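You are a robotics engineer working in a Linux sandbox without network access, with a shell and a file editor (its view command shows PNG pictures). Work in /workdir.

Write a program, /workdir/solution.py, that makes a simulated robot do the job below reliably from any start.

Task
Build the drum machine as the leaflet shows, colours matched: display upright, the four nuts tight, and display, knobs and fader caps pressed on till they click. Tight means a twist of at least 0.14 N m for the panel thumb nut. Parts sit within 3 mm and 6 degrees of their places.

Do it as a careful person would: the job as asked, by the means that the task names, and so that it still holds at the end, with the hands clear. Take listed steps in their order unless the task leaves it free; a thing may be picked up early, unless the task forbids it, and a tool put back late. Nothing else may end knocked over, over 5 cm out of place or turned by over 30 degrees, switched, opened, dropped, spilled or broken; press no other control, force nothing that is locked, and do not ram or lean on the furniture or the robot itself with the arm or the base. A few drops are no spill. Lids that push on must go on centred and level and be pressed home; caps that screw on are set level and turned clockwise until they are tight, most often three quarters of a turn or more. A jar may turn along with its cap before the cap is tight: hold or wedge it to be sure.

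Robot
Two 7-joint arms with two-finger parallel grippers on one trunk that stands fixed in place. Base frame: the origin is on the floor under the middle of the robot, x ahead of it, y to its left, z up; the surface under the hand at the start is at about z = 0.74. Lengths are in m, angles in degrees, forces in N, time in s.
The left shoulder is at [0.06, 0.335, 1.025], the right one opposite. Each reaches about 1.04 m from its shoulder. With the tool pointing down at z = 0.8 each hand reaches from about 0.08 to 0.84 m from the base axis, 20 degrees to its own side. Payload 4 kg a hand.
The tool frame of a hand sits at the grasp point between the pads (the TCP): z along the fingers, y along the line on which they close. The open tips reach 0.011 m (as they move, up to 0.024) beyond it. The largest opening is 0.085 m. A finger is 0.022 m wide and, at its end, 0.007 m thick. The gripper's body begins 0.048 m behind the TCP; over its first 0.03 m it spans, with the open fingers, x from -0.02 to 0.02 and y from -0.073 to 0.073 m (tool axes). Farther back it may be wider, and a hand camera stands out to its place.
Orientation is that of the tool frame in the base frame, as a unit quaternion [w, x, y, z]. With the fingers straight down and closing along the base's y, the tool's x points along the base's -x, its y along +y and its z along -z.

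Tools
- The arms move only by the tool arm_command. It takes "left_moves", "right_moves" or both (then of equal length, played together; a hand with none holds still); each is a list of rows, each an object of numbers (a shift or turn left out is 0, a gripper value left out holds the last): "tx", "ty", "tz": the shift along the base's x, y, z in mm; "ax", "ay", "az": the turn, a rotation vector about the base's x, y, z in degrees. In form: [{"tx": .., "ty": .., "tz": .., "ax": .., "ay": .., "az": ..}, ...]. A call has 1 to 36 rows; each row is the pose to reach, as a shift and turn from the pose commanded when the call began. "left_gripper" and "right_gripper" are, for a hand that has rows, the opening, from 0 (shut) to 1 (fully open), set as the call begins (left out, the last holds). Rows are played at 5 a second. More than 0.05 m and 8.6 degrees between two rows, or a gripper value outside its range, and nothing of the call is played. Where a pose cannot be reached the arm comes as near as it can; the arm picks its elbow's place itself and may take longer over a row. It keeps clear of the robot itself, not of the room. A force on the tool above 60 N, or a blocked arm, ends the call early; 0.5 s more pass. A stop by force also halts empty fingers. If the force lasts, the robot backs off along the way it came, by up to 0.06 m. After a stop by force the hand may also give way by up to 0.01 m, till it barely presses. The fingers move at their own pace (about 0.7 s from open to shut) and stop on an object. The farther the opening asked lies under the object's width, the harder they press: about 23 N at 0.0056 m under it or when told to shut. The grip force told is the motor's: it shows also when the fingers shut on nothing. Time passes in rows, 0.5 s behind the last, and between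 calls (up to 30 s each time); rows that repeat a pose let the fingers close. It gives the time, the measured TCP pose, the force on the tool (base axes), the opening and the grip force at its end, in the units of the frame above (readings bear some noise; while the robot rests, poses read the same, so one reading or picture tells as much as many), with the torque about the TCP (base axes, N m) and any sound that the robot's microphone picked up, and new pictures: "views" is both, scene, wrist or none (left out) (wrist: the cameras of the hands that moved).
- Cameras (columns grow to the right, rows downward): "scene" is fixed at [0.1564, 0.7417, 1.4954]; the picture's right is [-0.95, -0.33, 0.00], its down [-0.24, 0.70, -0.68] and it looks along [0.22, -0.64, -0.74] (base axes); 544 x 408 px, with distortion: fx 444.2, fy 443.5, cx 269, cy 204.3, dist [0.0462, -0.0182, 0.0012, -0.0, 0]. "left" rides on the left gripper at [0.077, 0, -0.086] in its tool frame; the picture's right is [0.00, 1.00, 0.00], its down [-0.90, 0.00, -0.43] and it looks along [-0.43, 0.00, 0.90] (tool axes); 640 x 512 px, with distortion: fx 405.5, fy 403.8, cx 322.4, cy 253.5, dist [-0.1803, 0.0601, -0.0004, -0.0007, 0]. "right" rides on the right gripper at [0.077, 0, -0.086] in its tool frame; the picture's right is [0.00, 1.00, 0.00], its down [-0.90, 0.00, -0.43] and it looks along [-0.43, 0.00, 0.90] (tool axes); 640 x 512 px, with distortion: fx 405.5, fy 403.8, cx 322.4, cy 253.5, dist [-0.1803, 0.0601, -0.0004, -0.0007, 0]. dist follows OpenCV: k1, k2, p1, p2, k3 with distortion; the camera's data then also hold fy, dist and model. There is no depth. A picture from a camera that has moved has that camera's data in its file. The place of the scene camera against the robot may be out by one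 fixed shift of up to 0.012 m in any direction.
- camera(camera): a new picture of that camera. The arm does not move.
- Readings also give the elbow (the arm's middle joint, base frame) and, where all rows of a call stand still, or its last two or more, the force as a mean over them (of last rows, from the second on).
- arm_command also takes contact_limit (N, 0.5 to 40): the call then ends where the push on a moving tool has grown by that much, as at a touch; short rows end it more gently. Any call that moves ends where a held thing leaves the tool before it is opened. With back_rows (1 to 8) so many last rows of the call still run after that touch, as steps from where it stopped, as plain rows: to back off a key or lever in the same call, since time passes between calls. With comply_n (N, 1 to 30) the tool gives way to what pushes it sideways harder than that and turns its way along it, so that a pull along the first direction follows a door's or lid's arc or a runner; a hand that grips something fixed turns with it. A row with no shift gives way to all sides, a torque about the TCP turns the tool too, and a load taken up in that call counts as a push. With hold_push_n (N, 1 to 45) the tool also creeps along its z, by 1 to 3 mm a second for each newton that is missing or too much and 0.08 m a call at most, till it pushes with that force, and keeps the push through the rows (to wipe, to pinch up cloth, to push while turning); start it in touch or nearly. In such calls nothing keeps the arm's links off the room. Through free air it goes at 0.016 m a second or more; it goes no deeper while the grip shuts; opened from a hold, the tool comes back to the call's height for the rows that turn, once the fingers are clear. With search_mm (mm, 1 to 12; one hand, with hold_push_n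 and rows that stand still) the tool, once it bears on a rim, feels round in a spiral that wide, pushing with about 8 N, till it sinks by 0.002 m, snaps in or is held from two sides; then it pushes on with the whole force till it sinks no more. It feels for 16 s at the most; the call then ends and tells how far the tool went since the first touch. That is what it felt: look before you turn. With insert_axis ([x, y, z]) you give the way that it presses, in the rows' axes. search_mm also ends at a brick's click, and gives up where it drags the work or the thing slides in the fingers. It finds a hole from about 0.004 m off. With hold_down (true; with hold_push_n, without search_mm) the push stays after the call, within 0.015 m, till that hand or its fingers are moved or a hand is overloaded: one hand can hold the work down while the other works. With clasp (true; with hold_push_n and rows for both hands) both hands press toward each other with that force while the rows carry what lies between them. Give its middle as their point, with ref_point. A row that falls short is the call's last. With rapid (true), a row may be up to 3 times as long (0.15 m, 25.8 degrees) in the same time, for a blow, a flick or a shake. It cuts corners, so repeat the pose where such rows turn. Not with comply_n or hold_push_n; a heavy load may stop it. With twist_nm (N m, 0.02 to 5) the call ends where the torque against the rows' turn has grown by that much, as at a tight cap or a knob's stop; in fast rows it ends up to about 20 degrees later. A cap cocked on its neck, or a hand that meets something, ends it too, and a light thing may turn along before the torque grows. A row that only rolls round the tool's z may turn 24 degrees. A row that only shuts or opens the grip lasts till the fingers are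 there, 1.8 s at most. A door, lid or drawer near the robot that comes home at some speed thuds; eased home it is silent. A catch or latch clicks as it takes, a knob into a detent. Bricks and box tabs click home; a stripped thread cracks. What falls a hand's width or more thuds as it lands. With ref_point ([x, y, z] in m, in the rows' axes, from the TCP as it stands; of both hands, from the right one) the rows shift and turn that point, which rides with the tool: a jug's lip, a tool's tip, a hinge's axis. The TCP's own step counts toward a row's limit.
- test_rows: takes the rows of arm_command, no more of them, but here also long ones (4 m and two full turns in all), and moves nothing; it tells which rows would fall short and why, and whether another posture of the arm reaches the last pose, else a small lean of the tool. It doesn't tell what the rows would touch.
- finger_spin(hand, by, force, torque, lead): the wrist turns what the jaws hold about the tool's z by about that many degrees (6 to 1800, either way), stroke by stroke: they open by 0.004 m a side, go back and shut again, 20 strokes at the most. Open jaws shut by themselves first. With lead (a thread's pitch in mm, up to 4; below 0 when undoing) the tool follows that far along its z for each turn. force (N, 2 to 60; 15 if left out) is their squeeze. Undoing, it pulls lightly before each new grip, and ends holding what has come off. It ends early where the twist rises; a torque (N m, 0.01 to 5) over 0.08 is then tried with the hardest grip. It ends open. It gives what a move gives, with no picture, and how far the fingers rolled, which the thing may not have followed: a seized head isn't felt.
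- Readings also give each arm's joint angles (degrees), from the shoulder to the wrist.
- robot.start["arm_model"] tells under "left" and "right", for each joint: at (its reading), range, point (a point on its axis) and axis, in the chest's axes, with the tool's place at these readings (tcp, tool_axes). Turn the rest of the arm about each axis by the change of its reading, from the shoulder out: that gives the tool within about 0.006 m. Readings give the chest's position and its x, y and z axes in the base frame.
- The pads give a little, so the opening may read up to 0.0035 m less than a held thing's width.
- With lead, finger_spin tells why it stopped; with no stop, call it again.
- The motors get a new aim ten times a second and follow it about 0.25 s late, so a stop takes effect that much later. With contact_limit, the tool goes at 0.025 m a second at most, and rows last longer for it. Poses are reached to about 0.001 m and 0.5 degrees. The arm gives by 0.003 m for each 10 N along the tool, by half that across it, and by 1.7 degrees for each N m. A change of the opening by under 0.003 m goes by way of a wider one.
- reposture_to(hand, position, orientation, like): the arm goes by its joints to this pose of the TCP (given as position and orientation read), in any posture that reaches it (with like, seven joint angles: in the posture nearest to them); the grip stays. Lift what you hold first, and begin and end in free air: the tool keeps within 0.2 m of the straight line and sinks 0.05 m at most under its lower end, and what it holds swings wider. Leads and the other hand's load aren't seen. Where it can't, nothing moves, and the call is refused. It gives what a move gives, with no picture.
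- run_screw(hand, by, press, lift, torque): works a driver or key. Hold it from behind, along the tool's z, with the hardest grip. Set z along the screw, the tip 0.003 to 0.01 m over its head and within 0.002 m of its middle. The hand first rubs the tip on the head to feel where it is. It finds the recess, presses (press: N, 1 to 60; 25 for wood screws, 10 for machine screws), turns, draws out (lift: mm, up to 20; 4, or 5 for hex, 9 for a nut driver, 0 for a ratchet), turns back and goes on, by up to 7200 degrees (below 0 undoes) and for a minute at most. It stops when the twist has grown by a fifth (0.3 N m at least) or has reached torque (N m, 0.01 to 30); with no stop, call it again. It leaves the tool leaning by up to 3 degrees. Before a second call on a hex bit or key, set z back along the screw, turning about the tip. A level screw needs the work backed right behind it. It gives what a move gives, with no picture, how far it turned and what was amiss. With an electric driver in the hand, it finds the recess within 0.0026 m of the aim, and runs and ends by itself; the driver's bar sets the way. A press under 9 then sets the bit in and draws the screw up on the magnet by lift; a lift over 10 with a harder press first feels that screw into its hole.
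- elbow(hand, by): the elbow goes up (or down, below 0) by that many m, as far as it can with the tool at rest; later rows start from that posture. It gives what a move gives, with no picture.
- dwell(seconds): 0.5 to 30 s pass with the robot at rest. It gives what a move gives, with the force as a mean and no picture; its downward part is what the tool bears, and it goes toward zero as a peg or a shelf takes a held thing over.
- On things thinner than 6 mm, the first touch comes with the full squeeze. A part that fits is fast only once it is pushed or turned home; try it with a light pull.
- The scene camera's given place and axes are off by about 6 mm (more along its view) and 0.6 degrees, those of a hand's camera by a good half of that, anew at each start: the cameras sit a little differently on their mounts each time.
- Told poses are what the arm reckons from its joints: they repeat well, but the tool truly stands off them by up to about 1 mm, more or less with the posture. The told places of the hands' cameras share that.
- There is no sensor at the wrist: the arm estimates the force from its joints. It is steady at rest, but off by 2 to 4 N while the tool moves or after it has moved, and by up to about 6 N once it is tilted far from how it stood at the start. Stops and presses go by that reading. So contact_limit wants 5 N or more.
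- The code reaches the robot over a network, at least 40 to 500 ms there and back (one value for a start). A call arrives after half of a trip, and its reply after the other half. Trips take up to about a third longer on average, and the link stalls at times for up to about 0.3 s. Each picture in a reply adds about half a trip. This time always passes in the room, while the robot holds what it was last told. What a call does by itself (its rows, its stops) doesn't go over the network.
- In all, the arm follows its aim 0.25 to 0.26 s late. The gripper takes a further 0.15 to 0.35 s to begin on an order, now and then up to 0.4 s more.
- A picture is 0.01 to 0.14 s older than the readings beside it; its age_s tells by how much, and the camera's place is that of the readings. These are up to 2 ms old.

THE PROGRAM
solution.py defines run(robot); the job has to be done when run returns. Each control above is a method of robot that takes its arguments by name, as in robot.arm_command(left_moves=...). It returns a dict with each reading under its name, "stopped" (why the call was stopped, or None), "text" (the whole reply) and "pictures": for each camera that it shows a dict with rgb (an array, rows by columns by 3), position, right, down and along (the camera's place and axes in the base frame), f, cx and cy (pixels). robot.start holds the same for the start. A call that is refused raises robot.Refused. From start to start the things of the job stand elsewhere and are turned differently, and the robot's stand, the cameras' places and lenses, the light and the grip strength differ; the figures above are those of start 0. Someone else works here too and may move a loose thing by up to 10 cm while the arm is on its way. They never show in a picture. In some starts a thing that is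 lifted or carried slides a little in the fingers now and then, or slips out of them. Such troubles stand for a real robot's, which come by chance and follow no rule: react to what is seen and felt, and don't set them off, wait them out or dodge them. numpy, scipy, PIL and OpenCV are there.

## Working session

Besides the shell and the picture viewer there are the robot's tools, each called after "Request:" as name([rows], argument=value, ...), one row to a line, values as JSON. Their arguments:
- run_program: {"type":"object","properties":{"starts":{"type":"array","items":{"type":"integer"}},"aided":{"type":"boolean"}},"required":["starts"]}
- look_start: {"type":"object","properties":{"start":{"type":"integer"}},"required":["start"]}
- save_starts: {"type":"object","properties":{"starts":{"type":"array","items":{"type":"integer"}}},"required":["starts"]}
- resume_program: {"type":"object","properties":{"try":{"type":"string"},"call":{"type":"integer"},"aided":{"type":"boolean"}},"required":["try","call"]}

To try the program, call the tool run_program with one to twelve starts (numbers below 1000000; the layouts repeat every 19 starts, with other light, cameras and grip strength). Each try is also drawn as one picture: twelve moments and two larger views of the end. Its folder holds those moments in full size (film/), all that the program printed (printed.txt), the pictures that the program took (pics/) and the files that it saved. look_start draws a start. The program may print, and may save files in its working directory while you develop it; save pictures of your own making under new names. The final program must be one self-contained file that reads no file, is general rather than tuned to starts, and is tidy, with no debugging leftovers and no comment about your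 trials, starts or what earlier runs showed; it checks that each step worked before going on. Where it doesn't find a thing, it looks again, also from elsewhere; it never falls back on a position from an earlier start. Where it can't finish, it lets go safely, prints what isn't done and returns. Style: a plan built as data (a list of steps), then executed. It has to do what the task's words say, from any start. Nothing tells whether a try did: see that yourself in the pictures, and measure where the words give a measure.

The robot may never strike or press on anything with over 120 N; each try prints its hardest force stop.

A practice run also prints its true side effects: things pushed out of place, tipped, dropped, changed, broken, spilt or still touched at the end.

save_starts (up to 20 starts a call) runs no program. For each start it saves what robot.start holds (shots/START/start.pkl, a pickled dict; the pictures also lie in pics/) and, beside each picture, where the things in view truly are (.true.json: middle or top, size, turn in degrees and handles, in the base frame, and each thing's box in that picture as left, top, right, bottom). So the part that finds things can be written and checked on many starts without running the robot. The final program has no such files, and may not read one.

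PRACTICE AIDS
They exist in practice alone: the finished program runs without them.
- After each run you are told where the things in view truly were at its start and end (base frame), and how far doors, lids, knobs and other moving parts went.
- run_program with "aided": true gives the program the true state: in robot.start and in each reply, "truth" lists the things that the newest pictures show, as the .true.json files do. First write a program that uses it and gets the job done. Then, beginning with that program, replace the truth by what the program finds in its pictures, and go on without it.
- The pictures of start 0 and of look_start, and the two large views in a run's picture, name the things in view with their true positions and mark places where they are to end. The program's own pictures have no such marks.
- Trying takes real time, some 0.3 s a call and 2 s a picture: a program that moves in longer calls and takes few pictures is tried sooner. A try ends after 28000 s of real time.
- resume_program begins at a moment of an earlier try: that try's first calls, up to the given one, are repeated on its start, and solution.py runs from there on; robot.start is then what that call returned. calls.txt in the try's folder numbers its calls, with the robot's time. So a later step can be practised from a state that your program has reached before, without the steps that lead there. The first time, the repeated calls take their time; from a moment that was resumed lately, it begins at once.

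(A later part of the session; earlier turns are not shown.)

Request:
run_program(starts=[78,80,81,83,87,89,91,76,77,82,86,88])

```text
start 78: the program ran to its end; ended at 1484 s after 465 calls; force stops 0; side effects: none; picture: runs/027_start78/film.png
truly, at the start (base frame, m): drum machine case middle [0.595, 0.098, 0.769], turned -89.0 degrees; drum circuit board middle [0.611, 0.388, 0.776], turned -89.0 degrees; red drum pad middle [0.493, 0.313, 0.759], turned 89.0 degrees; orange drum pad middle [0.455, 0.364, 0.759], turned -102.0 degrees; yellow drum pad middle [0.457, 0.527, 0.758], turned 116.0 degrees; red drum pad middle [0.42, 0.254, 0.759], turned -166.0 degrees; orange drum pad middle [0.389, 0.373, 0.759], turned 95.0 degrees; yellow drum pad middle [0.341, 0.475, 0.75], turned -160.0 degrees; drum machine panel middle [0.615, -0.192, 0.777], turned -89.0 degrees; tempo display middle [0.341, 0.069, 0.749], turned 167.0 degrees; panel thumb nut middle [0.365, 0.329, 0.749], turned 87.0 degrees; panel thumb nut middle [0.326, -0.163, 0.746], turned 177.0 degrees; panel thumb nut middle [0.353, 0.027, 0.746], turned 3.0 degrees; panel thumb nut middle [0.34, 0.184, 0.746], turned -12.0 degrees; red encoder knob middle [0.463, 0.107, 0.758], turned 44.0 degrees; yellow encoder knob middle [0.486, -0.218, 0.758], turned -88.0 degrees
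truly, at the end (base frame, m): drum machine case middle [0.595, 0.097, 0.769], turned -89.0 degrees; drum circuit board middle [0.596, 0.097, 0.776], turned -89.0 degrees; red drum pad middle [0.589, 0.168, 0.774], turned 91.0 degrees; orange drum pad middle [0.59, 0.124, 0.774], turned -179.0 degrees; yellow drum pad middle [0.546, 0.08, 0.774], turned 1.0 degrees; red drum pad middle [0.545, 0.168, 0.774], turned -179.0 degrees; orange drum pad middle [0.546, 0.124, 0.774], turned 91.0 degrees; yellow drum pad middle [0.59, 0.081, 0.774], turned 90.0 degrees; drum machine panel middle [0.596, 0.096, 0.791], turned -89.0 degrees; tempo display middle [0.643, 0.028, 0.772], turned -89.0 degrees; panel thumb nut middle [0.669, -0.014, 0.784], turned 42.0 degrees; panel thumb nut middle [0.525, -0.016, 0.784], turned 143.0 degrees; panel thumb nut middle [0.522, 0.208, 0.784], turned 2.0 degrees; panel thumb nut middle [0.666, 0.21, 0.784], turned -8.0 degrees; red encoder knob middle [0.641, 0.171, 0.788], turned 62.0 degrees; yellow encoder knob middle [0.641, 0.137, 0.788], turned -48.0 degrees
fit the right fader cap: what the hand held has slipped out
The drum machine is built.

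start 80: the program ran to its end; ended at 1727 s after 513 calls; force stops 0; side effects: none; picture: runs/027_start80/film.png
truly, at the start (base frame, m): drum machine case middle [0.53, 0.14, 0.769], turned -90.0 degrees; drum circuit board middle [0.55, 0.43, 0.776], turned -90.0 degrees; red drum pad middle [0.305, 0.497, 0.757], turned 75.0 degrees; orange drum pad middle [0.418, 0.424, 0.759], turned -165.0 degrees; yellow drum pad middle [0.285, 0.207, 0.75], turned 100.0 degrees; red drum pad middle [0.41, 0.348, 0.759], turned 31.0 degrees; orange drum pad middle [0.387, 0.54, 0.759], turned -172.0 degrees; yellow drum pad middle [0.318, 0.094, 0.759], turned 139.0 degrees; drum machine panel middle [0.547, -0.15, 0.777], turned -90.0 degrees; tempo display middle [0.287, 0.155, 0.749], turned 98.0 degrees; panel thumb nut middle [0.361, 0.28, 0.755], turned 140.0 degrees; panel thumb nut middle [0.28, 0.355, 0.746], turned 53.0 degrees; panel thumb nut middle [0.323, -0.195, 0.755], turned 44.0 degrees; panel thumb nut middle [0.416, 0.006, 0.755], turned -118.0 degrees; red encoder knob middle [0.335, 0.003, 0.758], turned -65.0 degrees; yellow encoder knob middle [0.345, -0.068, 0.758], turned -26.0 degrees
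truly, at the end (base frame, m): drum machine case middle [0.532, 0.142, 0.769], turned -90.0 degrees; drum circuit board middle [0.532, 0.142, 0.776], turned -90.0 degrees; red drum pad middle [0.481, 0.214, 0.774], turned 0.0 degrees; orange drum pad middle [0.525, 0.171, 0.774], turned 90.0 degrees; yellow drum pad middle [0.482, 0.126, 0.774], turned 90.0 degrees; red drum pad middle [0.526, 0.214, 0.774], turned 0.0 degrees; orange drum pad middle [0.482, 0.17, 0.774], turned 90.0 degrees; yellow drum pad middle [0.526, 0.126, 0.774], turned -180.0 degrees; drum machine panel middle [0.532, 0.142, 0.791], turned -90.0 degrees; tempo display middle [0.578, 0.073, 0.772], turned -90.0 degrees; panel thumb nut middle [0.605, 0.031, 0.784], turned 78.0 degrees; panel thumb nut middle [0.459, 0.254, 0.784], turned 84.0 degrees; panel thumb nut middle [0.461, 0.03, 0.784], turned 22.0 degrees; red encoder knob middle [0.577, 0.216, 0.788], turned -26.0 degrees; yellow encoder knob middle [0.578, 0.182, 0.788], turned 12.0 degrees; green encoder knob middle [0.578, 0.148, 0.788], turned -155.0 degrees
fit the board: what the hand held has slipped out
fit the front yellow pad: what the hand held has slipped out
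fit the front yellow pad: the pad has slid in the fingers
fit the rear left nut: what the hand held has slipped out
fit the rear right nut: what the hand held has slipped out
The drum machine is built.

start 81: the program ran to its end; ended at 1542 s after 469 calls; force stops 0; side effects: none; picture: runs/027_start81/film.png
truly, at the start (base frame, m): drum machine case middle [0.53, 0.09, 0.769], turned -90.0 degrees; drum circuit board middle [0.55, 0.38, 0.776], turned -90.0 degrees; red drum pad middle [0.423, 0.426, 0.759], turned -172.0 degrees; orange drum pad middle [0.374, 0.351, 0.759], turned 18.0 degrees; yellow drum pad middle [0.366, 0.257, 0.759], turned -78.0 degrees; red drum pad middle [0.417, 0.492, 0.759], turned -52.0 degrees; orange drum pad middle [0.291, 0.459, 0.75], turned -172.0 degrees; yellow drum pad middle [0.305, 0.352, 0.756], turned -85.0 degrees; drum machine panel middle [0.547, -0.2, 0.777], turned -90.0 degrees; tempo display middle [0.298, 0.147, 0.753], turned -175.0 degrees; panel thumb nut middle [0.376, 0.303, 0.755], turned 127.0 degrees; panel thumb nut middle [0.358, 0.171, 0.755], turned -108.0 degrees; panel thumb nut middle [0.288, 0.27, 0.746], turned -148.0 degrees; panel thumb nut middle [0.42, 0.13, 0.755], turned 85.0 degrees; red encoder knob middle [0.34, -0.227, 0.758], turned -121.0 degrees; yellow encoder knob middle [0.303, -0.031, 0.749], turned 117.0 degrees
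truly, at the end (base frame, m): drum machine case middle [0.53, 0.09, 0.769], turned -90.0 degrees; drum circuit board middle [0.531, 0.089, 0.776], turned -90.0 degrees; red drum pad middle [0.525, 0.161, 0.774], turned -180.0 degrees; orange drum pad middle [0.525, 0.117, 0.774], turned 1.0 degrees; yellow drum pad middle [0.525, 0.073, 0.774], turned -90.0 degrees; red drum pad middle [0.481, 0.161, 0.774], turned -90.0 degrees; orange drum pad middle [0.481, 0.117, 0.774], turned 90.0 degrees; yellow drum pad middle [0.481, 0.074, 0.774], turned -180.0 degrees; drum machine panel middle [0.531, 0.09, 0.791], turned -90.0 degrees; tempo display middle [0.577, 0.02, 0.772], turned -89.0 degrees; panel thumb nut middle [0.458, -0.022, 0.784], turned 69.0 degrees; panel thumb nut middle [0.602, -0.022, 0.784], turned -136.0 degrees; panel thumb nut middle [0.459, 0.202, 0.784], turned 152.0 degrees; panel thumb nut middle [0.603, 0.202, 0.784], turned 54.0 degrees; red encoder knob middle [0.577, 0.163, 0.788], turned -64.0 degrees; yellow encoder knob middle [0.577, 0.129, 0.788], turned -164.0 degrees
The drum machine is built.

start 83: the program ran to its end; ended at 1446 s after 454 calls; force stops 0; side effects: none; picture: runs/027_start83/film.png
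truly, at the start (base frame, m): drum machine case middle [0.53, 0.14, 0.769], turned -90.0 degrees; drum circuit board middle [0.55, 0.43, 0.776], turned -90.0 degrees; red drum pad middle [0.407, 0.273, 0.759], turned 156.0 degrees; orange drum pad middle [0.356, 0.517, 0.759], turned 177.0 degrees; yellow drum pad middle [0.297, 0.428, 0.755], turned 11.0 degrees; red drum pad middle [0.33, 0.081, 0.759], turned 6.0 degrees; orange drum pad middle [0.341, 0.199, 0.759], turned -157.0 degrees; yellow drum pad middle [0.435, 0.555, 0.759], turned 47.0 degrees; drum machine panel middle [0.547, -0.15, 0.777], turned -90.0 degrees; tempo display middle [0.299, -0.017, 0.753], turned 71.0 degrees; panel thumb nut middle [0.287, 0.188, 0.746], turned -106.0 degrees; panel thumb nut middle [0.389, 0.035, 0.755], turned 73.0 degrees; panel thumb nut middle [0.358, 0.343, 0.755], turned -41.0 degrees; panel thumb nut middle [0.283, -0.089, 0.746], turned 5.0 degrees; red encoder knob middle [0.411, -0.21, 0.758], turned 125.0 degrees; yellow encoder knob middle [0.327, -0.238, 0.758], turned -131.0 degrees
truly, at the end (base frame, m): drum machine case middle [0.529, 0.14, 0.769], turned -90.0 degrees; drum circuit board middle [0.528, 0.139, 0.776], turned -90.0 degrees; red drum pad middle [0.523, 0.211, 0.774], turned 180.0 degrees; orange drum pad middle [0.479, 0.167, 0.774], turned 90.0 degrees; yellow drum pad middle [0.478, 0.123, 0.774], turned -91.0 degrees; red drum pad middle [0.479, 0.212, 0.774], turned 89.0 degrees; orange drum pad middle [0.522, 0.167, 0.774], turned 180.0 degrees; yellow drum pad middle [0.523, 0.123, 0.774], turned 0.0 degrees; drum machine panel middle [0.528, 0.14, 0.791], turned -90.0 degrees; tempo display middle [0.574, 0.07, 0.772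], turned -91.0 degrees; panel thumb nut middle [0.456, 0.028, 0.784], turned -170.0 degrees; panel thumb nut middle [0.6, 0.028, 0.784], turned 21.0 degrees; panel thumb nut middle [0.457, 0.252, 0.784], turned 18.0 degrees; red encoder knob middle [0.575, 0.213, 0.788], turned 170.0 degrees; yellow encoder knob middle [0.575, 0.179, 0.788], turned -111.0 degrees; green encoder knob middle [0.574, 0.145, 0.788], turned -165.0 degrees
fit the display: the display has slid in the fingers
fit the left fader cap: the fader cap is not where it was
The drum machine is built.

start 87: the program ran to its end; ended at 1476 s after 458 calls; force stops 0; side effects: none; picture: runs/027_start87/film.png
truly, at the start (base frame, m): drum machine case middle [0.5, -0.014, 0.769], turned -89.0 degrees; drum circuit board middle [0.515, 0.276, 0.776], turned -89.0 degrees; red drum pad middle [0.348, 0.179, 0.759], turned -108.0 degrees; orange drum pad middle [0.329, 0.295, 0.759], turned -93.0 degrees; yellow drum pad middle [0.308, 0.406, 0.759], turned -154.0 degrees; red drum pad middle [0.248, 0.049, 0.75], turned -84.0 degrees; orange drum pad middle [0.4, 0.416, 0.758], turned -177.0 degrees; yellow drum pad middle [0.245, 0.278, 0.75], turned 148.0 degrees; drum machine panel middle [0.522, -0.304, 0.777], turned -89.0 degrees; tempo display middle [0.307, 0.116, 0.758], turned 117.0 degrees; panel thumb nut middle [0.304, -0.019, 0.755], turned -107.0 degrees; panel thumb nut middle [0.368, -0.354, 0.755], turned -9.0 degrees; panel thumb nut middle [0.312, -0.08, 0.755], turned 18.0 degrees; panel thumb nut middle [0.234, -0.186, 0.746], turned 18.0 degrees; red encoder knob middle [0.32, -0.278, 0.758], turned 124.0 degrees; yellow encoder knob middle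 [0.358, 0.0, 0.758], turned -70.0 degrees
truly, at the end (base frame, m): drum machine case middle [0.499, -0.014, 0.769], turned -89.0 degrees; drum circuit board middle [0.499, -0.014, 0.776], turned -89.0 degrees; red drum pad middle [0.492, 0.058, 0.774], turned -89.0 degrees; orange drum pad middle [0.493, 0.014, 0.774], turned -89.0 degrees; yellow drum pad middle [0.45, -0.031, 0.774], turned -178.0 degrees; red drum pad middle [0.447, 0.057, 0.774], turned -178.0 degrees; orange drum pad middle [0.449, 0.013, 0.774], turned 92.0 degrees; yellow drum pad middle [0.494, -0.03, 0.774], turned 91.0 degrees; drum machine panel middle [0.499, -0.014, 0.791], turned -88.0 degrees; tempo display middle [0.547, -0.082, 0.772], turned -89.0 degrees; panel thumb nut middle [0.43, -0.127, 0.784], turned -122.0 degrees; panel thumb nut middle [0.574, -0.124, 0.784], turned -8.0 degrees; panel thumb nut middle [0.425, 0.097, 0.784], turned 10.0 degrees; red encoder knob middle [0.544, 0.061, 0.788], turned 124.0 degrees; yellow encoder knob middle [0.544, 0.027, 0.788], turned -72.0 degrees; green encoder knob middle [0.545, -0.007, 0.788], turned 82.0 degrees
survey the bench: the case is not in sight
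The drum machine is built.

start 89: the program ran to its end; ended at 1604 s after 467 calls; force stops 0; side effects: none; picture: runs/027_start89/film.png
truly, at the start (base frame, m): drum machine case middle [0.58, -0.01, 0.769], turned -90.0 degrees; drum circuit board middle [0.6, 0.28, 0.776], turned -90.0 degrees; red drum pad middle [0.437, 0.078, 0.759], turned -100.0 degrees; orange drum pad middle [0.38, 0.125, 0.759], turned 42.0 degrees; yellow drum pad middle [0.442, 0.324, 0.759], turned -43.0 degrees; red drum pad middle [0.382, 0.203, 0.759], turned -26.0 degrees; orange drum pad middle [0.438, 0.381, 0.759], turned 163.0 degrees; yellow drum pad middle [0.41, 0.261, 0.759], turned -99.0 degrees; drum machine panel middle [0.597, -0.3, 0.777], turned -90.0 degrees; tempo display middle [0.353, 0.302, 0.754], turned -61.0 degrees; panel thumb nut middle [0.338, -0.033, 0.746], turned -104.0 degrees; panel thumb nut middle [0.328, 0.049, 0.746], turned 159.0 degrees; panel thumb nut middle [0.406, -0.337, 0.755], turned -97.0 degrees; panel thumb nut middle [0.483, -0.416, 0.755], turned 92.0 degrees; red encoder knob middle [0.439, -0.108, 0.758], turned 39.0 degrees; yellow encoder knob middle [0.392, -0.139, 0.758], turned -60.0 degrees
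truly, at the end (base frame, m): drum machine case middle [0.579, -0.009, 0.769], turned -91.0 degrees; drum circuit board middle [0.579, -0.009, 0.776], turned -91.0 degrees; red drum pad middle [0.574, 0.063, 0.774], turned -91.0 degrees; orange drum pad middle [0.574, 0.019, 0.774], turned -1.0 degrees; yellow drum pad middle [0.529, -0.024, 0.774], turned -91.0 degrees; orange drum pad middle [0.53, 0.02, 0.774], turned 89.0 degrees; yellow drum pad middle [0.573, -0.025, 0.774], turned -91.0 degrees; drum machine panel middle [0.579, -0.009, 0.791], turned -91.0 degrees; tempo display middle [0.624, -0.079, 0.773], turned -91.0 degrees; panel thumb nut middle [0.505, -0.12, 0.784], turned 106.0 degrees; red encoder knob middle [0.627, 0.064, 0.788], turned 40.0 degrees; yellow encoder knob middle [0.626, 0.03, 0.788], turned -50.0 degrees; blue encoder knob middle [0.625, -0.038, 0.788], turned -58.0 degrees; fader cap middle [0.538, -0.055, 0.786], turned -92.0 degrees; purple patch plug middle [0.629, 0.629, 0.745], turned 53.0 degrees
fit the board: what the hand held has slipped out
The drum machine is built.

start 91: the program ran to its end; ended at 1557 s after 464 calls; force stops 0; side effects: none; picture: runs/027_start91/film.png
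truly, at the start (base frame, m): drum machine case middle [0.53, 0.09, 0.769], turned -90.0 degrees; drum circuit board middle [0.55, 0.38, 0.776], turned -90.0 degrees; red drum pad middle [0.395, 0.521, 0.758], turned 99.0 degrees; orange drum pad middle [0.29, 0.459, 0.75], turned -31.0 degrees; yellow drum pad middle [0.299, 0.319, 0.756], turned -125.0 degrees; red drum pad middle [0.409, 0.299, 0.759], turned -105.0 degrees; orange drum pad middle [0.306, 0.23, 0.757], turned 59.0 degrees; yellow drum pad middle [0.379, 0.147, 0.759], turned 95.0 degrees; drum machine panel middle [0.547, -0.2, 0.777], turned -90.0 degrees; tempo display middle [0.286, 0.374, 0.749], turned 9.0 degrees; panel thumb nut middle [0.327, -0.038, 0.755], turned 133.0 degrees; panel thumb nut middle [0.283, -0.103, 0.746], turned 13.0 degrees; panel thumb nut middle [0.379, -0.254, 0.755], turned 130.0 degrees; panel thumb nut middle [0.378, 0.1, 0.755], turned 129.0 degrees; red encoder knob middle [0.302, 0.015, 0.749], turned 163.0 degrees; yellow encoder knob middle [0.291, 0.111, 0.749], turned 72.0 degrees
truly, at the end (base frame, m): drum machine case middle [0.531, 0.091, 0.769], turned -90.0 degrees; drum circuit board middle [0.532, 0.091, 0.776], turned -90.0 degrees; red drum pad middle [0.481, 0.163, 0.774], turned 0.0 degrees; orange drum pad middle [0.482, 0.119, 0.774], turned -90.0 degrees; yellow drum pad middle [0.482, 0.075, 0.774], turned 180.0 degrees; red drum pad middle [0.526, 0.163, 0.774], turned -90.0 degrees; orange drum pad middle [0.526, 0.119, 0.774], turned 0.0 degrees; yellow drum pad middle [0.526, 0.075, 0.774], turned 90.0 degrees; drum machine panel middle [0.531, 0.091, 0.791], turned -89.0 degrees; tempo display middle [0.578, 0.022, 0.772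], turned -90.0 degrees; panel thumb nut middle [0.46, -0.022, 0.784], turned 140.0 degrees; panel thumb nut middle [0.604, -0.021, 0.784], turned 127.0 degrees; panel thumb nut middle [0.458, 0.202, 0.784], turned 130.0 degrees; red encoder knob middle [0.577, 0.165, 0.788], turned -152.0 degrees; yellow encoder knob middle [0.577, 0.131, 0.788], turned 159.0 degrees; green encoder knob middle [0.578, 0.097, 0.788], turned 110.0 degrees
The drum machine is built.

start 76: the program ran to its end; ended at 1098 s after 344 calls; force stops 0; side effects: none; picture: runs/027_start76/film.png
truly, at the start (base frame, m): drum machine case middle [0.53, 0.04, 0.769], turned -90.0 degrees; drum circuit board middle [0.55, 0.33, 0.776], turned -90.0 degrees; red drum pad middle [0.305, 0.448, 0.757], turned 159.0 degrees; orange drum pad middle [0.427, 0.221, 0.759], turned -16.0 degrees; yellow drum pad middle [0.431, 0.428, 0.759], turned 123.0 degrees; red drum pad middle [0.396, 0.153, 0.759], turned -38.0 degrees; orange drum pad middle [0.358, 0.288, 0.759], turned 57.0 degrees; yellow drum pad middle [0.303, 0.034, 0.756], turned -179.0 degrees; drum machine panel middle [0.547, -0.25, 0.777], turned -90.0 degrees; tempo display middle [0.322, 0.084, 0.758], turned -174.0 degrees; panel thumb nut middle [0.41, 0.053, 0.755], turned -147.0 degrees; panel thumb nut middle [0.657, 0.084, 0.749], turned -89.0 degrees; panel thumb nut middle [0.416, -0.091, 0.755], turned -123.0 degrees; panel thumb nut middle [0.281, -0.159, 0.746], turned 68.0 degrees; red encoder knob middle [0.343, -0.055, 0.758], turned 15.0 degrees; yellow encoder knob middle [0.395, -0.158, 0.758], turned 6.0 degrees
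truly, at the end (base frame, m): drum machine case middle [0.53, 0.04, 0.769], turned -90.0 degrees; drum circuit board middle [0.531, 0.041, 0.776], turned -90.0 degrees; red drum pad middle [0.481, 0.113, 0.774], turned -180.0 degrees; orange drum pad middle [0.525, 0.069, 0.774], turned -90.0 degrees; yellow drum pad middle [0.525, 0.024, 0.774], turned 90.0 degrees; red drum pad middle [0.525, 0.113, 0.774], turned 0.0 degrees; yellow drum pad middle [0.481, 0.025, 0.774], turned 90.0 degrees; drum machine panel middle [0.532, 0.004, 0.806], turned -90.0 degrees; tempo display middle [0.577, -0.028, 0.772], turned -91.0 degrees; panel thumb nut middle [0.657, 0.084, 0.749], turned -89.0 degrees; panel thumb nut middle [0.371, -0.019, 0.755], turned -121.0 degrees; red encoder knob middle [0.343, -0.055, 0.758], turned 15.0 degrees; yellow encoder knob middle [0.355, -0.147, 0.758], turned 13.0 degrees; blue encoder knob middle [0.361, -0.096, 0.758], turned -17.0 degrees; fader cap middle [0.359, -0.203, 0.756], turned -179.0 degrees; fader cap middle [0.368, -0.353, 0.756], turned 81.0 degrees
fit the panel: what the hand held has slipped out
fit the panel: what the hand held has slipped out
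fit the panel: the panel cannot be made out
fit the panel: the panel cannot be made out
fit the panel: the panel cannot be made out
fit the panel: there is no way to bring the panel to its place
fit the panel: there is no way to bring the panel to its place
fit the panel: the panel cannot be made out
fit the panel: the panel cannot be made out
fit the panel: there is no way to bring the panel to its place
Not done: fit the panel; fit the rear left nut; fit the front left nut; fit the front right nut; fit the rear right nut; fit the red knob; fit the yellow knob; fit the green knob; fit the blue knob; fit the left fader cap; fit the middle fader cap; fit the right fader cap

start 77: the program ran to its end; ended at 1606 s after 503 calls; force stops 0; side effects: none; picture: runs/027_start77/film.png
truly, at the start (base frame, m): drum machine case middle [0.48, -0.06, 0.769], turned -90.0 degrees; drum circuit board middle [0.5, 0.23, 0.776], turned -90.0 degrees; red drum pad middle [0.283, 0.348, 0.759], turned 1.0 degrees; orange drum pad middle [0.354, 0.024, 0.759], turned 155.0 degrees; yellow drum pad middle [0.276, -0.072, 0.759], turned 139.0 degrees; red drum pad middle [0.24, -0.009, 0.75], turned 74.0 degrees; orange drum pad middle [0.307, 0.205, 0.759], turned 157.0 degrees; yellow drum pad middle [0.255, 0.042, 0.756], turned -159.0 degrees; drum machine panel middle [0.497, -0.35, 0.777], turned -90.0 degrees; tempo display middle [0.245, 0.097, 0.751], turned 91.0 degrees; panel thumb nut middle [0.377, 0.15, 0.755], turned -21.0 degrees; panel thumb nut middle [0.339, -0.116, 0.755], turned -42.0 degrees; panel thumb nut middle [0.255, 0.188, 0.748], turned 16.0 degrees; panel thumb nut middle [0.608, -0.081, 0.749], turned 93.0 degrees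; red encoder knob middle [0.229, -0.247, 0.749], turned -49.0 degrees; yellow encoder knob middle [0.378, -0.471, 0.758], turned -174.0 degrees
truly, at the end (base frame, m): drum machine case middle [0.479, -0.058, 0.769], turned -89.0 degrees; drum circuit board middle [0.479, -0.058, 0.776], turned -89.0 degrees; red drum pad middle [0.428, 0.013, 0.774], turned 1.0 degrees; orange drum pad middle [0.473, -0.03, 0.774], turned 91.0 degrees; yellow drum pad middle [0.43, -0.075, 0.774], turned 91.0 degrees; red drum pad middle [0.473, 0.014, 0.774], turned 91.0 degrees; orange drum pad middle [0.429, -0.031, 0.774], turned 91.0 degrees; yellow drum pad middle [0.474, -0.074, 0.774], turned -89.0 degrees; drum machine panel middle [0.479, -0.058, 0.791], turned -89.0 degrees; tempo display middle [0.526, -0.127, 0.772], turned -89.0 degrees; panel thumb nut middle [0.406, 0.053, 0.784], turned -19.0 degrees; panel thumb nut middle [0.553, -0.169, 0.784], turned -67.0 degrees; panel thumb nut middle [0.409, -0.171, 0.784], turned -19.0 degrees; blue encoder knob middle [0.526, -0.086, 0.788], turned 97.0 degrees; fader cap middle [0.453, -0.148, 0.786], turned 91.0 degrees; fader cap middle [0.44, -0.106, 0.786], turned 91.0 degrees
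The drum machine is built.

start 82: the program ran to its end; ended at 1591 s after 485 calls; force stops 0; side effects: none; picture: runs/027_start82/film.png
truly, at the start (base frame, m): drum machine case middle [0.48, -0.01, 0.769], turned -90.0 degrees; drum circuit board middle [0.5, 0.28, 0.776], turned -90.0 degrees; red drum pad middle [0.281, 0.136, 0.759], turned -74.0 degrees; orange drum pad middle [0.234, 0.273, 0.75], turned -94.0 degrees; yellow drum pad middle [0.302, 0.4, 0.759], turned 173.0 degrees; red drum pad middle [0.31, 0.197, 0.759], turned -87.0 degrees; orange drum pad middle [0.25, 0.404, 0.755], turned -82.0 degrees; yellow drum pad middle [0.258, 0.02, 0.757], turned -56.0 degrees; drum machine panel middle [0.497, -0.3, 0.777], turned -90.0 degrees; tempo display middle [0.366, 0.194, 0.758], turned -150.0 degrees; panel thumb nut middle [0.252, 0.332, 0.749], turned 89.0 degrees; panel thumb nut middle [0.22, -0.327, 0.746], turned 36.0 degrees; panel thumb nut middle [0.37, -0.054, 0.755], turned -94.0 degrees; panel thumb nut middle [0.245, -0.07, 0.746], turned 143.0 degrees; red encoder knob middle [0.268, -0.212, 0.758], turned 145.0 degrees; yellow encoder knob middle [0.311, -0.27, 0.758], turned 57.0 degrees
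truly, at the end (base frame, m): drum machine case middle [0.479, -0.011, 0.769], turned -90.0 degrees; drum circuit board middle [0.479, -0.011, 0.776], turned -90.0 degrees; red drum pad middle [0.429, 0.06, 0.774], turned -179.0 degrees; orange drum pad middle [0.429, 0.016, 0.774], turned -89.0 degrees; yellow drum pad middle [0.429, -0.028, 0.774], turned 91.0 degrees; red drum pad middle [0.473, 0.061, 0.774], turned -89.0 degrees; orange drum pad middle [0.473, 0.017, 0.774], turned -180.0 degrees; yellow drum pad middle [0.474, -0.028, 0.774], turned -180.0 degrees; drum machine panel middle [0.48, -0.011, 0.791], turned -90.0 degrees; tempo display middle [0.526, -0.08, 0.772], turned -90.0 degrees; panel thumb nut middle [0.552, -0.123, 0.784], turned 174.0 degrees; panel thumb nut middle [0.408, -0.123, 0.784], turned 40.0 degrees; panel thumb nut middle [0.551, 0.101, 0.784], turned -141.0 degrees; panel thumb nut middle [0.407, 0.101, 0.784], turned 84.0 degrees; red encoder knob middle [0.525, 0.063, 0.788], turned 176.0 degrees; yellow encoder knob middle [0.525, 0.029, 0.788], turned 117.0 degrees
The drum machine is built.

start 86: the program ran to its end; ended at 1922 s after 527 calls; force stops 0; side effects: none; picture: runs/027_start86/film.png
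truly, at the start (base frame, m): drum machine case middle [0.68, -0.01, 0.769], turned -90.0 degrees; drum circuit board middle [0.7, 0.28, 0.776], turned -90.0 degrees; red drum pad middle [0.522, 0.179, 0.759], turned 115.0 degrees; orange drum pad middle [0.533, 0.115, 0.759], turned 111.0 degrees; yellow drum pad middle [0.452, 0.342, 0.756], turned -164.0 degrees; red drum pad middle [0.578, 0.356, 0.759], turned -4.0 degrees; orange drum pad middle [0.475, 0.275, 0.759], turned 91.0 degrees; yellow drum pad middle [0.479, 0.07, 0.759], turned -96.0 degrees; drum machine panel middle [0.697, -0.3, 0.777], turned -90.0 degrees; tempo display middle [0.453, 0.177, 0.754], turned 168.0 degrees; panel thumb nut middle [0.793, 0.059, 0.755], turned -114.0 degrees; panel thumb nut middle [0.804, 0.014, 0.749], turned -112.0 degrees; panel thumb nut middle [0.444, -0.229, 0.746], turned 175.0 degrees; panel thumb nut middle [0.47, 0.02, 0.755], turned -115.0 degrees; red encoder knob middle [0.472, -0.352, 0.758], turned 59.0 degrees; yellow encoder knob middle [0.521, -0.15, 0.758], turned 50.0 degrees
truly, at the end (base frame, m): drum machine case middle [0.643, -0.006, 0.769], turned -90.0 degrees; drum circuit board middle [0.643, -0.006, 0.776], turned -90.0 degrees; red drum pad middle [0.594, 0.067, 0.774], turned 90.0 degrees; orange drum pad middle [0.637, 0.023, 0.774], turned 90.0 degrees; yellow drum pad middle [0.593, -0.021, 0.774], turned -180.0 degrees; red drum pad middle [0.637, 0.067, 0.774], turned 0.0 degrees; orange drum pad middle [0.594, 0.023, 0.774], turned 90.0 degrees; yellow drum pad middle [0.637, -0.022, 0.774], turned -90.0 degrees; drum machine panel middle [0.643, -0.005, 0.791], turned -90.0 degrees; tempo display middle [0.689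, -0.075, 0.772], turned -90.0 degrees; panel thumb nut middle [0.715, 0.106, 0.784], turned -117.0 degrees; panel thumb nut middle [0.715, -0.118, 0.784], turned 109.0 degrees; red encoder knob middle [0.69, 0.068, 0.788], turned 121.0 degrees; yellow encoder knob middle [0.69, 0.034, 0.788], turned 91.0 degrees
make the case ready: the case is still too far away
fit the display: the board is not where it was
The drum machine is built.

start 88: the program ran to its end; ended at 1550 s after 441 calls; force stops 0; side effects: none; picture: runs/027_start88/film.png
truly, at the start (base frame, m): drum machine case middle [0.642, 0.155, 0.769], turned -89.0 degrees; drum circuit board middle [0.656, 0.445, 0.776], turned -89.0 degrees; red drum pad middle [0.495, 0.544, 0.759], turned -69.0 degrees; orange drum pad middle [0.442, 0.201, 0.759], turned -143.0 degrees; yellow drum pad middle [0.41, 0.5, 0.756], turned -6.0 degrees; red drum pad middle [0.437, 0.399, 0.759], turned -55.0 degrees; orange drum pad middle [0.41, 0.566, 0.757], turned -56.0 degrees; yellow drum pad middle [0.534, 0.492, 0.759], turned 98.0 degrees; drum machine panel middle [0.665, -0.135, 0.777], turned -89.0 degrees; tempo display middle [0.394, 0.102, 0.749], turned -85.0 degrees; panel thumb nut middle [0.443, -0.07, 0.755], turned -67.0 degrees; panel thumb nut middle [0.38, -0.011, 0.746], turned 145.0 degrees; panel thumb nut middle [0.454, 0.077, 0.755], turned -154.0 degrees; panel thumb nut middle [0.389, 0.253, 0.746], turned 81.0 degrees; red encoder knob middle [0.438, -0.216, 0.758], turned 149.0 degrees; yellow encoder knob middle [0.52, 0.038, 0.758], turned -115.0 degrees
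truly, at the end (base frame, m): drum machine case middle [0.623, 0.156, 0.769], turned -90.0 degrees; drum circuit board middle [0.624, 0.156, 0.776], turned -90.0 degrees; red drum pad middle [0.618, 0.228, 0.774], turned -90.0 degrees; orange drum pad middle [0.618, 0.184, 0.774], turned -90.0 degrees; yellow drum pad middle [0.575, 0.14, 0.774], turned -90.0 degrees; red drum pad middle [0.574, 0.228, 0.774], turned -90.0 degrees; orange drum pad middle [0.574, 0.184, 0.774], turned -180.0 degrees; yellow drum pad middle [0.618, 0.14, 0.774], turned 0.0 degrees; drum machine panel middle [0.624, 0.156, 0.791], turned -90.0 degrees; tempo display middle [0.671, 0.087, 0.772], turned -91.0 degrees; panel thumb nut middle [0.696, 0.044, 0.784], turned -76.0 degrees; panel thumb nut middle [0.552, 0.043, 0.784], turned 135.0 degrees; panel thumb nut middle [0.551, 0.267, 0.784], turned -148.0 degrees; panel thumb nut middle [0.695, 0.268, 0.784], turned 52.0 degrees; red encoder knob middle [0.67, 0.23, 0.788], turned -161.0 degrees; yellow encoder knob middle [0.67, 0.196, 0.788], turned -83.0 degrees
The drum machine is built.
```

View /workdir/runs/027_start76/film.png

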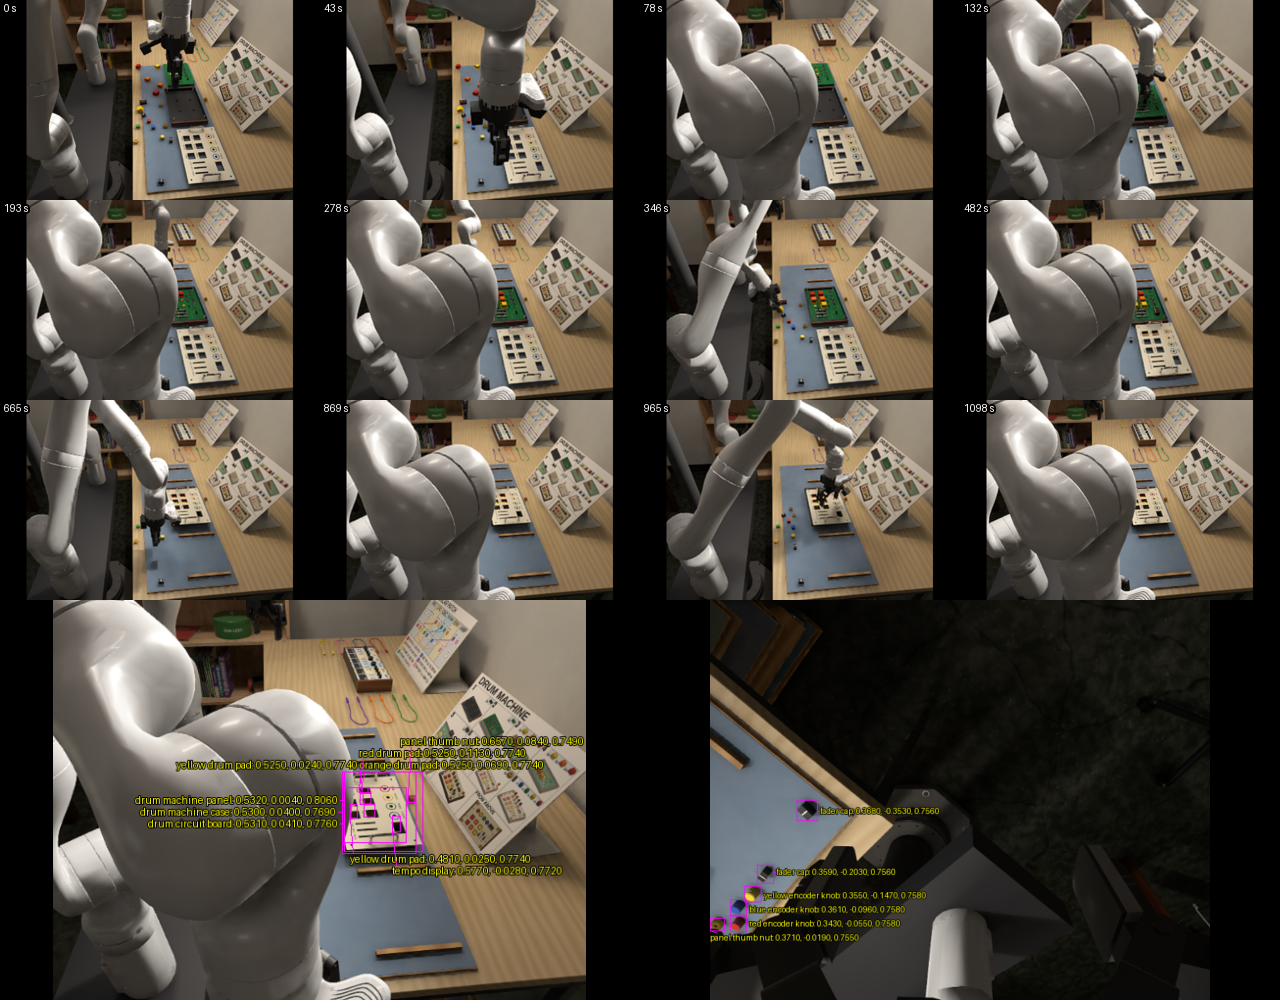

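```bash
cd /workdir/runs/027_start76; ls; wc -l calls.txt; sed -n 150,344p calls.txt | cut -c1-200; ls pics | tail -80
```

```text
calls.txt
film
film.png
pics
printed.txt
solution.py
344 calls.txt
150 448.0 s arm_command
151 448.9 s arm_command
152 453.7 s arm_command
153 456.9 s arm_command
154 459.3 s arm_command
155 463.3 s arm_command
156 466.5 s arm_command
157 470.1 s arm_command
158 473.3 s arm_command
159 477.2 s arm_command
160 482.1 s reposture_to
161 486.8 s arm_command
162 490.0 s arm_command
163 493.6 s arm_command
164 496.9 s arm_command
165 503.0 s arm_command
166 507.4 s arm_command
167 509.6 s arm_command
168 512.8 s arm_command
169 516.6 s arm_command
170 519.8 s arm_command
171 523.0 s arm_command
172 527.8 s arm_command
173 530.7 s arm_command
174 531.9 s arm_command
175 532.8 s arm_command
176 535.2 s arm_command
177 536.0 s arm_command
178 537.0 s arm_command
179 541.5 s arm_command
180 544.0 s arm_command
181 547.2 s arm_command
182 548.6 s arm_command
183 554.1 s reposture_to
184 555.9 s arm_command
185 559.1 s arm_command
186 562.7 s arm_command
187 565.9 s arm_command
188 569.9 s arm_command
189 574.2 s arm_command
190 577.4 s arm_command
191 581.0 s arm_command
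192 584.3 s arm_command
193 590.1 s arm_command
194 596.6 s arm_command
195 598.8 s arm_command
196 602.0 s arm_command
197 605.6 s arm_command
198 608.0 s arm_command
199 611.7 s arm_command
200 614.1 s arm_command
201 622.2 s arm_command
202 625.2 s arm_command
203 626.4 s arm_command
204 627.3 s arm_command
205 629.9 s arm_command
206 632.0 s arm_command
207 633.2 s arm_command
208 634.7 s arm_command
209 637.6 s arm_command
210 640.5 s arm_command
211 641.6 s arm_command
212 642.5 s arm_command
213 645.1 s arm_command
214 647.3 s arm_command
215 648.4 s arm_command
216 650.0 s arm_command
217 657.1 s arm_command
218 659.7 s arm_command
219 661.0 s arm_command
220 662.0 s arm_command
221 664.6 s arm_command
222 666.7 s arm_command
223 667.9 s arm_command
224 669.4 s arm_command
225 674.9 s arm_command
226 678.1 s arm_command
227 680.5 s arm_command
228 684.5 s arm_command
229 687.7 s arm_command
230 691.3 s arm_command
231 694.5 s arm_command
232 698.2 s arm_command
233 703.4 s reposture_to
234 707.9 s arm_command
235 711.1 s arm_command
236 714.8 s arm_command
237 718.0 s arm_command
238 723.1 s arm_command
239 729.7 s arm_command
240 732.9 s arm_command
241 736.1 s arm_command
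242 738.5 s arm_command
243 741.8 s arm_command
244 745.0 s arm_command
245 750.4 s arm_command
246 753.6 s arm_command
247 757.2 s arm_command
248 760.4 s arm_command
249 764.3 s arm_command
250 769.0 s arm_command
251 772.2 s arm_command
252 775.9 s arm_command
253 779.1 s arm_command
254 783.8 s arm_command
255 790.5 s arm_command
256 793.7 s arm_command
257 797.0 s arm_command
258 800.2 s arm_command
259 802.7 s arm_command
260 808.0 s arm_command
261 811.0 s arm_command
262 812.4 s arm_command
263 813.3 s arm_command
264 814.5 s arm_command
265 818.4 s reposture_to
266 820.4 s arm_command
267 822.5 s arm_command
268 823.7 s arm_command
269 825.3 s arm_command
270 828.9 s arm_command
271 832.1 s arm_command
272 835.3 s arm_command
273 839.2 s arm_command
274 842.4 s arm_command
275 846.0 s arm_command
276 849.2 s arm_command
277 853.1 s arm_command
278 857.6 s reposture_to
279 862.0 s arm_command
280 865.2 s arm_command
281 868.8 s arm_command
282 872.0 s arm_command
283 877.3 s arm_command
284 883.8 s arm_command
285 887.0 s arm_command
286 890.3 s arm_command
287 893.2 s arm_command
288 896.4 s arm_command
289 899.6 s arm_command
290 902.6 s arm_command
291 905.8 s arm_command
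292 907.9 s arm_command
293 912.0 s arm_command
294 915.2 s arm_command
295 918.8 s arm_command
296 922.0 s arm_command
297 925.8 s arm_command
298 930.2 s reposture_to
299 934.8 s arm_command
300 938.0 s arm_command
301 941.6 s arm_command
302 944.8 s arm_command
303 949.2 s arm_command
304 955.8 s arm_command
305 959.0 s arm_command
306 962.2 s arm_command
307 964.9 s arm_command
308 967.0 s arm_command
309 970.1 s arm_command
310 975.7 s arm_command
311 978.9 s arm_command
312 982.5 s arm_command
313 983.5 s arm_command
314 988.1 s reposture_to
315 989.9 s arm_command
316 993.7 s arm_command
317 998.5 s arm_command
318 1001.7 s arm_command
319 1005.3 s arm_command
320 1008.5 s arm_command
321 1013.4 s arm_command
322 1019.9 s arm_command
323 1023.1 s arm_command
324 1026.3 s arm_command
325 1029.0 s arm_command
326 1031.0 s arm_command
327 1033.6 s arm_command
328 1039.1 s arm_command
329 1042.3 s arm_command
330 1045.9 s arm_command
331 1046.9 s arm_command
332 1051.7 s reposture_to
333 1053.5 s arm_command
334 1057.3 s arm_command
335 1061.7 s arm_command
336 1064.9 s arm_command
337 1068.5 s arm_command
338 1071.7 s arm_command
339 1076.8 s arm_command
340 1083.3 s arm_command
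341 1086.6 s arm_command
342 1089.8 s arm_command
343 1095.5 s arm_command
344 1098.0 s reposture_to
341_right.json
341_right.png
342_right.json
342_right.png
343_right.json
343_right.png
345_right.json
345_right.png
346_right.json
346_right.png
349_left.json
349_left.png
350_left.json
350_left.png
351_left.json
351_left.png
352_left.json
352_left.png
354_right.json
354_right.png
355_right.json
355_right.png
356_right.json
356_right.png
357_right.json
357_right.png
359_right.json
359_right.png
360_right.json
360_right.png
361_right.json
361_right.png
362_right.json
362_right.png
363_right.json
363_right.png
366_right.json
366_right.png
368_left.json
368_left.png
369_left.json
369_left.png
370_left.json
370_left.png
371_left.json
371_left.png
373_right.json
373_right.png
375_right.json
375_right.png
376_right.json
376_right.png
377_right.json
377_right.png
378_right.json
378_right.png
379_right.json
379_right.png
380_right.json
380_right.png
381_right.json
381_right.png
382_right.json
382_right.png
385_right.json
385_right.png
387_left.json
387_left.png
388_left.json
388_left.png
389_left.json
389_left.png
390_left.json
390_left.png
393_right.json
393_right.png
394_right.json
394_right.png
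395_right.json
395_right.png
```

```bash
cd /workdir/dev; ls; cat rp.py | head -60; cat ends.py; ls ../runs/027_start76/pics/*.png | sed 's/.*\///' | tr '\n' ' '; cat ../runs/027_start76/pics/395_right.json
```

```text
bench_020_start0.pkl
bench_020_start10.pkl
bench_020_start3.pkl
bench_020_start8.pkl
build.sh
cal0.py
cal_020_start0.pkl
cal_020_start10.pkl
cal_020_start3.pkl
cal_020_start8.pkl
cal_021_start22.pkl
cal_021_start27.pkl
cal_021_start34.pkl
cal_021_start36.pkl
calsets.pkl
cl_fix0.pkl
conv.py
cr_fix0.pkl
devkit.py
dims.py
dims1.py
dims2.py
dims3.py
dims4.py
dims5.py
dk.py
ed.py
ends.py
exp1.py
exp2.py
exp3.py
exp4.py
exp5.py
exp6.py
exp7.py
exp8.py
exp9.py
expbase.py
final_candidate_1.py
fit0.py
geo.py
hands_020_start0.pkl
hands_020_start10.pkl
hands_020_start3.pkl
hands_020_start8.pkl
lib0.py
mc.py
mc2.py
mk.sh
mock.py
mont.py
montage.py
replay.py
rp.py
sheet.py
src_v020
src_v021
src_v022
src_v023
src_v026
t_a.py
t_cal.py
t_cal2.py
t_cal3.py
t_cal4.py
t_ik.py
t_judge.py
t_large.py
t_rec.py
t_trunk.py
tab.py
trace.py
"""replays a run with hooks; m,b,p=play(run,until,hook) where hook(m,p) may patch the module before it runs"""
from replay import *
def play(run,until,hook=None,quiet=True):
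    src=open(f'/workdir/runs/{run}/solution.py').read().split('# ---- dev tracing')[0]
    m=types.ModuleType('sol'); sys.modules['sol']=m; exec(compile(src,'sol','exec'),m.__dict__)
    if quiet: m.print=lambda *a:None
    p=Player(run,until)
    if hook: hook(m,p)
    b=m.Builder(p); p.b=b
    try:
        for st in m.make_plan(): m.perform(b,st)
    except Stop: pass
    return m,b,p
import sys,glob,os,cv2,numpy as np
ims=[]
for r in sorted(glob.glob(f'/workdir/runs/{sys.argv[1]}_*'),key=lambda r:int(r.split('start')[1])):
    fs=sorted(glob.glob(r+'/pics/*.png'),key=lambda f:int(os.path.basename(f).split('_')[0]))
    im=cv2.imread(fs[-1]); cv2.putText(im,r.split('_')[-1],(5,25),0,.8,(255,0,255),2); ims.append(im)
while len(ims)%3: ims.append(np.zeros_like(ims[0]))
cv2.imwrite('/workdir/view/a.png',np.vstack([np.hstack(ims[i:i+3]) for i in range(0,len(ims),3)]))
000_left.png 000_right.png 000_scene.png 004_left.png 006_left.png 007_left.png 009_left.png 013_right.png 015_right.png 016_right.png 018_right.png 019_right.png 021_right.png 022_right.png 024_right.png 025_right.png 029_left.png 030_left.png 032_left.png 033_left.png 035_left.png 036_left.png 038_left.png 039_left.png 041_left.png 042_left.png 047_left.png 049_left.png 052_left.png 053_left.png 055_left.png 056_left.png 057_left.png 059_left.png 060_left.png 065_left.png 069_left.png 070_left.png 071_left.png 073_left.png 074_left.png 075_left.png 076_left.png 078_left.png 079_left.png 084_left.png 087_left.png 088_left.png 090_left.png 091_left.png 096_left.png 099_left.png 100_left.png 102_left.png 103_left.png 113_left.png 114_left.png 115_left.png 117_left.png 121_left.png 125_left.png 126_left.png 127_left.png 128_left.png 133_left.png 136_left.png 137_left.png 138_left.png 142_right.png 149_right.png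 152_right.png 153_right.png 155_right.png 156_right.png 157_right.png 158_right.png 159_right.png 160_right.png 162_right.png 163_right.png 164_right.png 165_right.png 170_right.png 175_right.png 176_right.png 177_right.png 179_right.png 181_right.png 185_right.png 188_right.png 190_right.png 191_right.png 192_right.png 193_right.png 194_right.png 195_right.png 199_left.png 200_left.png 201_left.png 202_left.png 204_right.png 205_right.png 207_right.png 208_right.png 209_right.png 210_right.png 211_right.png 215_right.png 219_right.png 220_right.png 221_right.png 224_right.png 225_right.png 226_right.png 227_right.png 230_left.png 231_left.png 232_left.png 233_left.png 235_right.png 237_right.png 238_right.png 239_right.png 240_right.png 241_right.png 242_right.png 243_right.png 251_right.png 252_right.png 259_right.png 260_right.png 268_right.png 269_right.png 270_right.png 271_right.png 272_right.png 273_right.png 274_right.png 275_right.png 279_left.png 280_left.png 281_left.png 282_left.png 284_right.png 285_right.png 286_right.png 287_right.png 288_right.png 290_right.png 291_right.png 292_right.png 293_right.png 294_right.png 296_left.png 297_left.png 298_left.png 299_left.png 302_right.png 303_right.png 304_right.png 305_right.png 306_right.png 307_right.png 316_right.png 318_right.png 319_right.png 320_right.png 321_right.png 322_right.png 323_right.png 324_right.png 327_left.png 328_left.png 329_left.png 331_left.png 333_right.png 334_right.png 335_right.png 336_right.png 337_right.png 338_right.png 339_right.png 340_right.png 341_right.png 342_right.png 343_right.png 345_right.png 346_right.png 349_left.png 350_left.png 351_left.png 352_left.png 354_right.png 355_right.png 356_right.png 357_right.png 359_right.png 360_right.png 361_right.png 362_right.png 363_right.png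 366_right.png 368_left.png 369_left.png 370_left.png 371_left.png 373_right.png 375_right.png 376_right.png 377_right.png 378_right.png 379_right.png 380_right.png 381_right.png 382_right.png 385_right.png 387_left.png 388_left.png 389_left.png 390_left.png 393_right.png 394_right.png 395_right.png {"position": [0.5835, -0.0736, 0.9192], "right": [-0.8314, -0.5556, -0.002], "down": [-0.5018, 0.7494, 0.4319], "along": [-0.2385, 0.3601, -0.9019], "f": 405.5, "cx": 322.4, "cy": 253.5, "fy": 403.8, "dist": [-0.1803, 0.0601, -0.0004, -0.0007, 0], "model": "radial", "age_s": 0.087}
```

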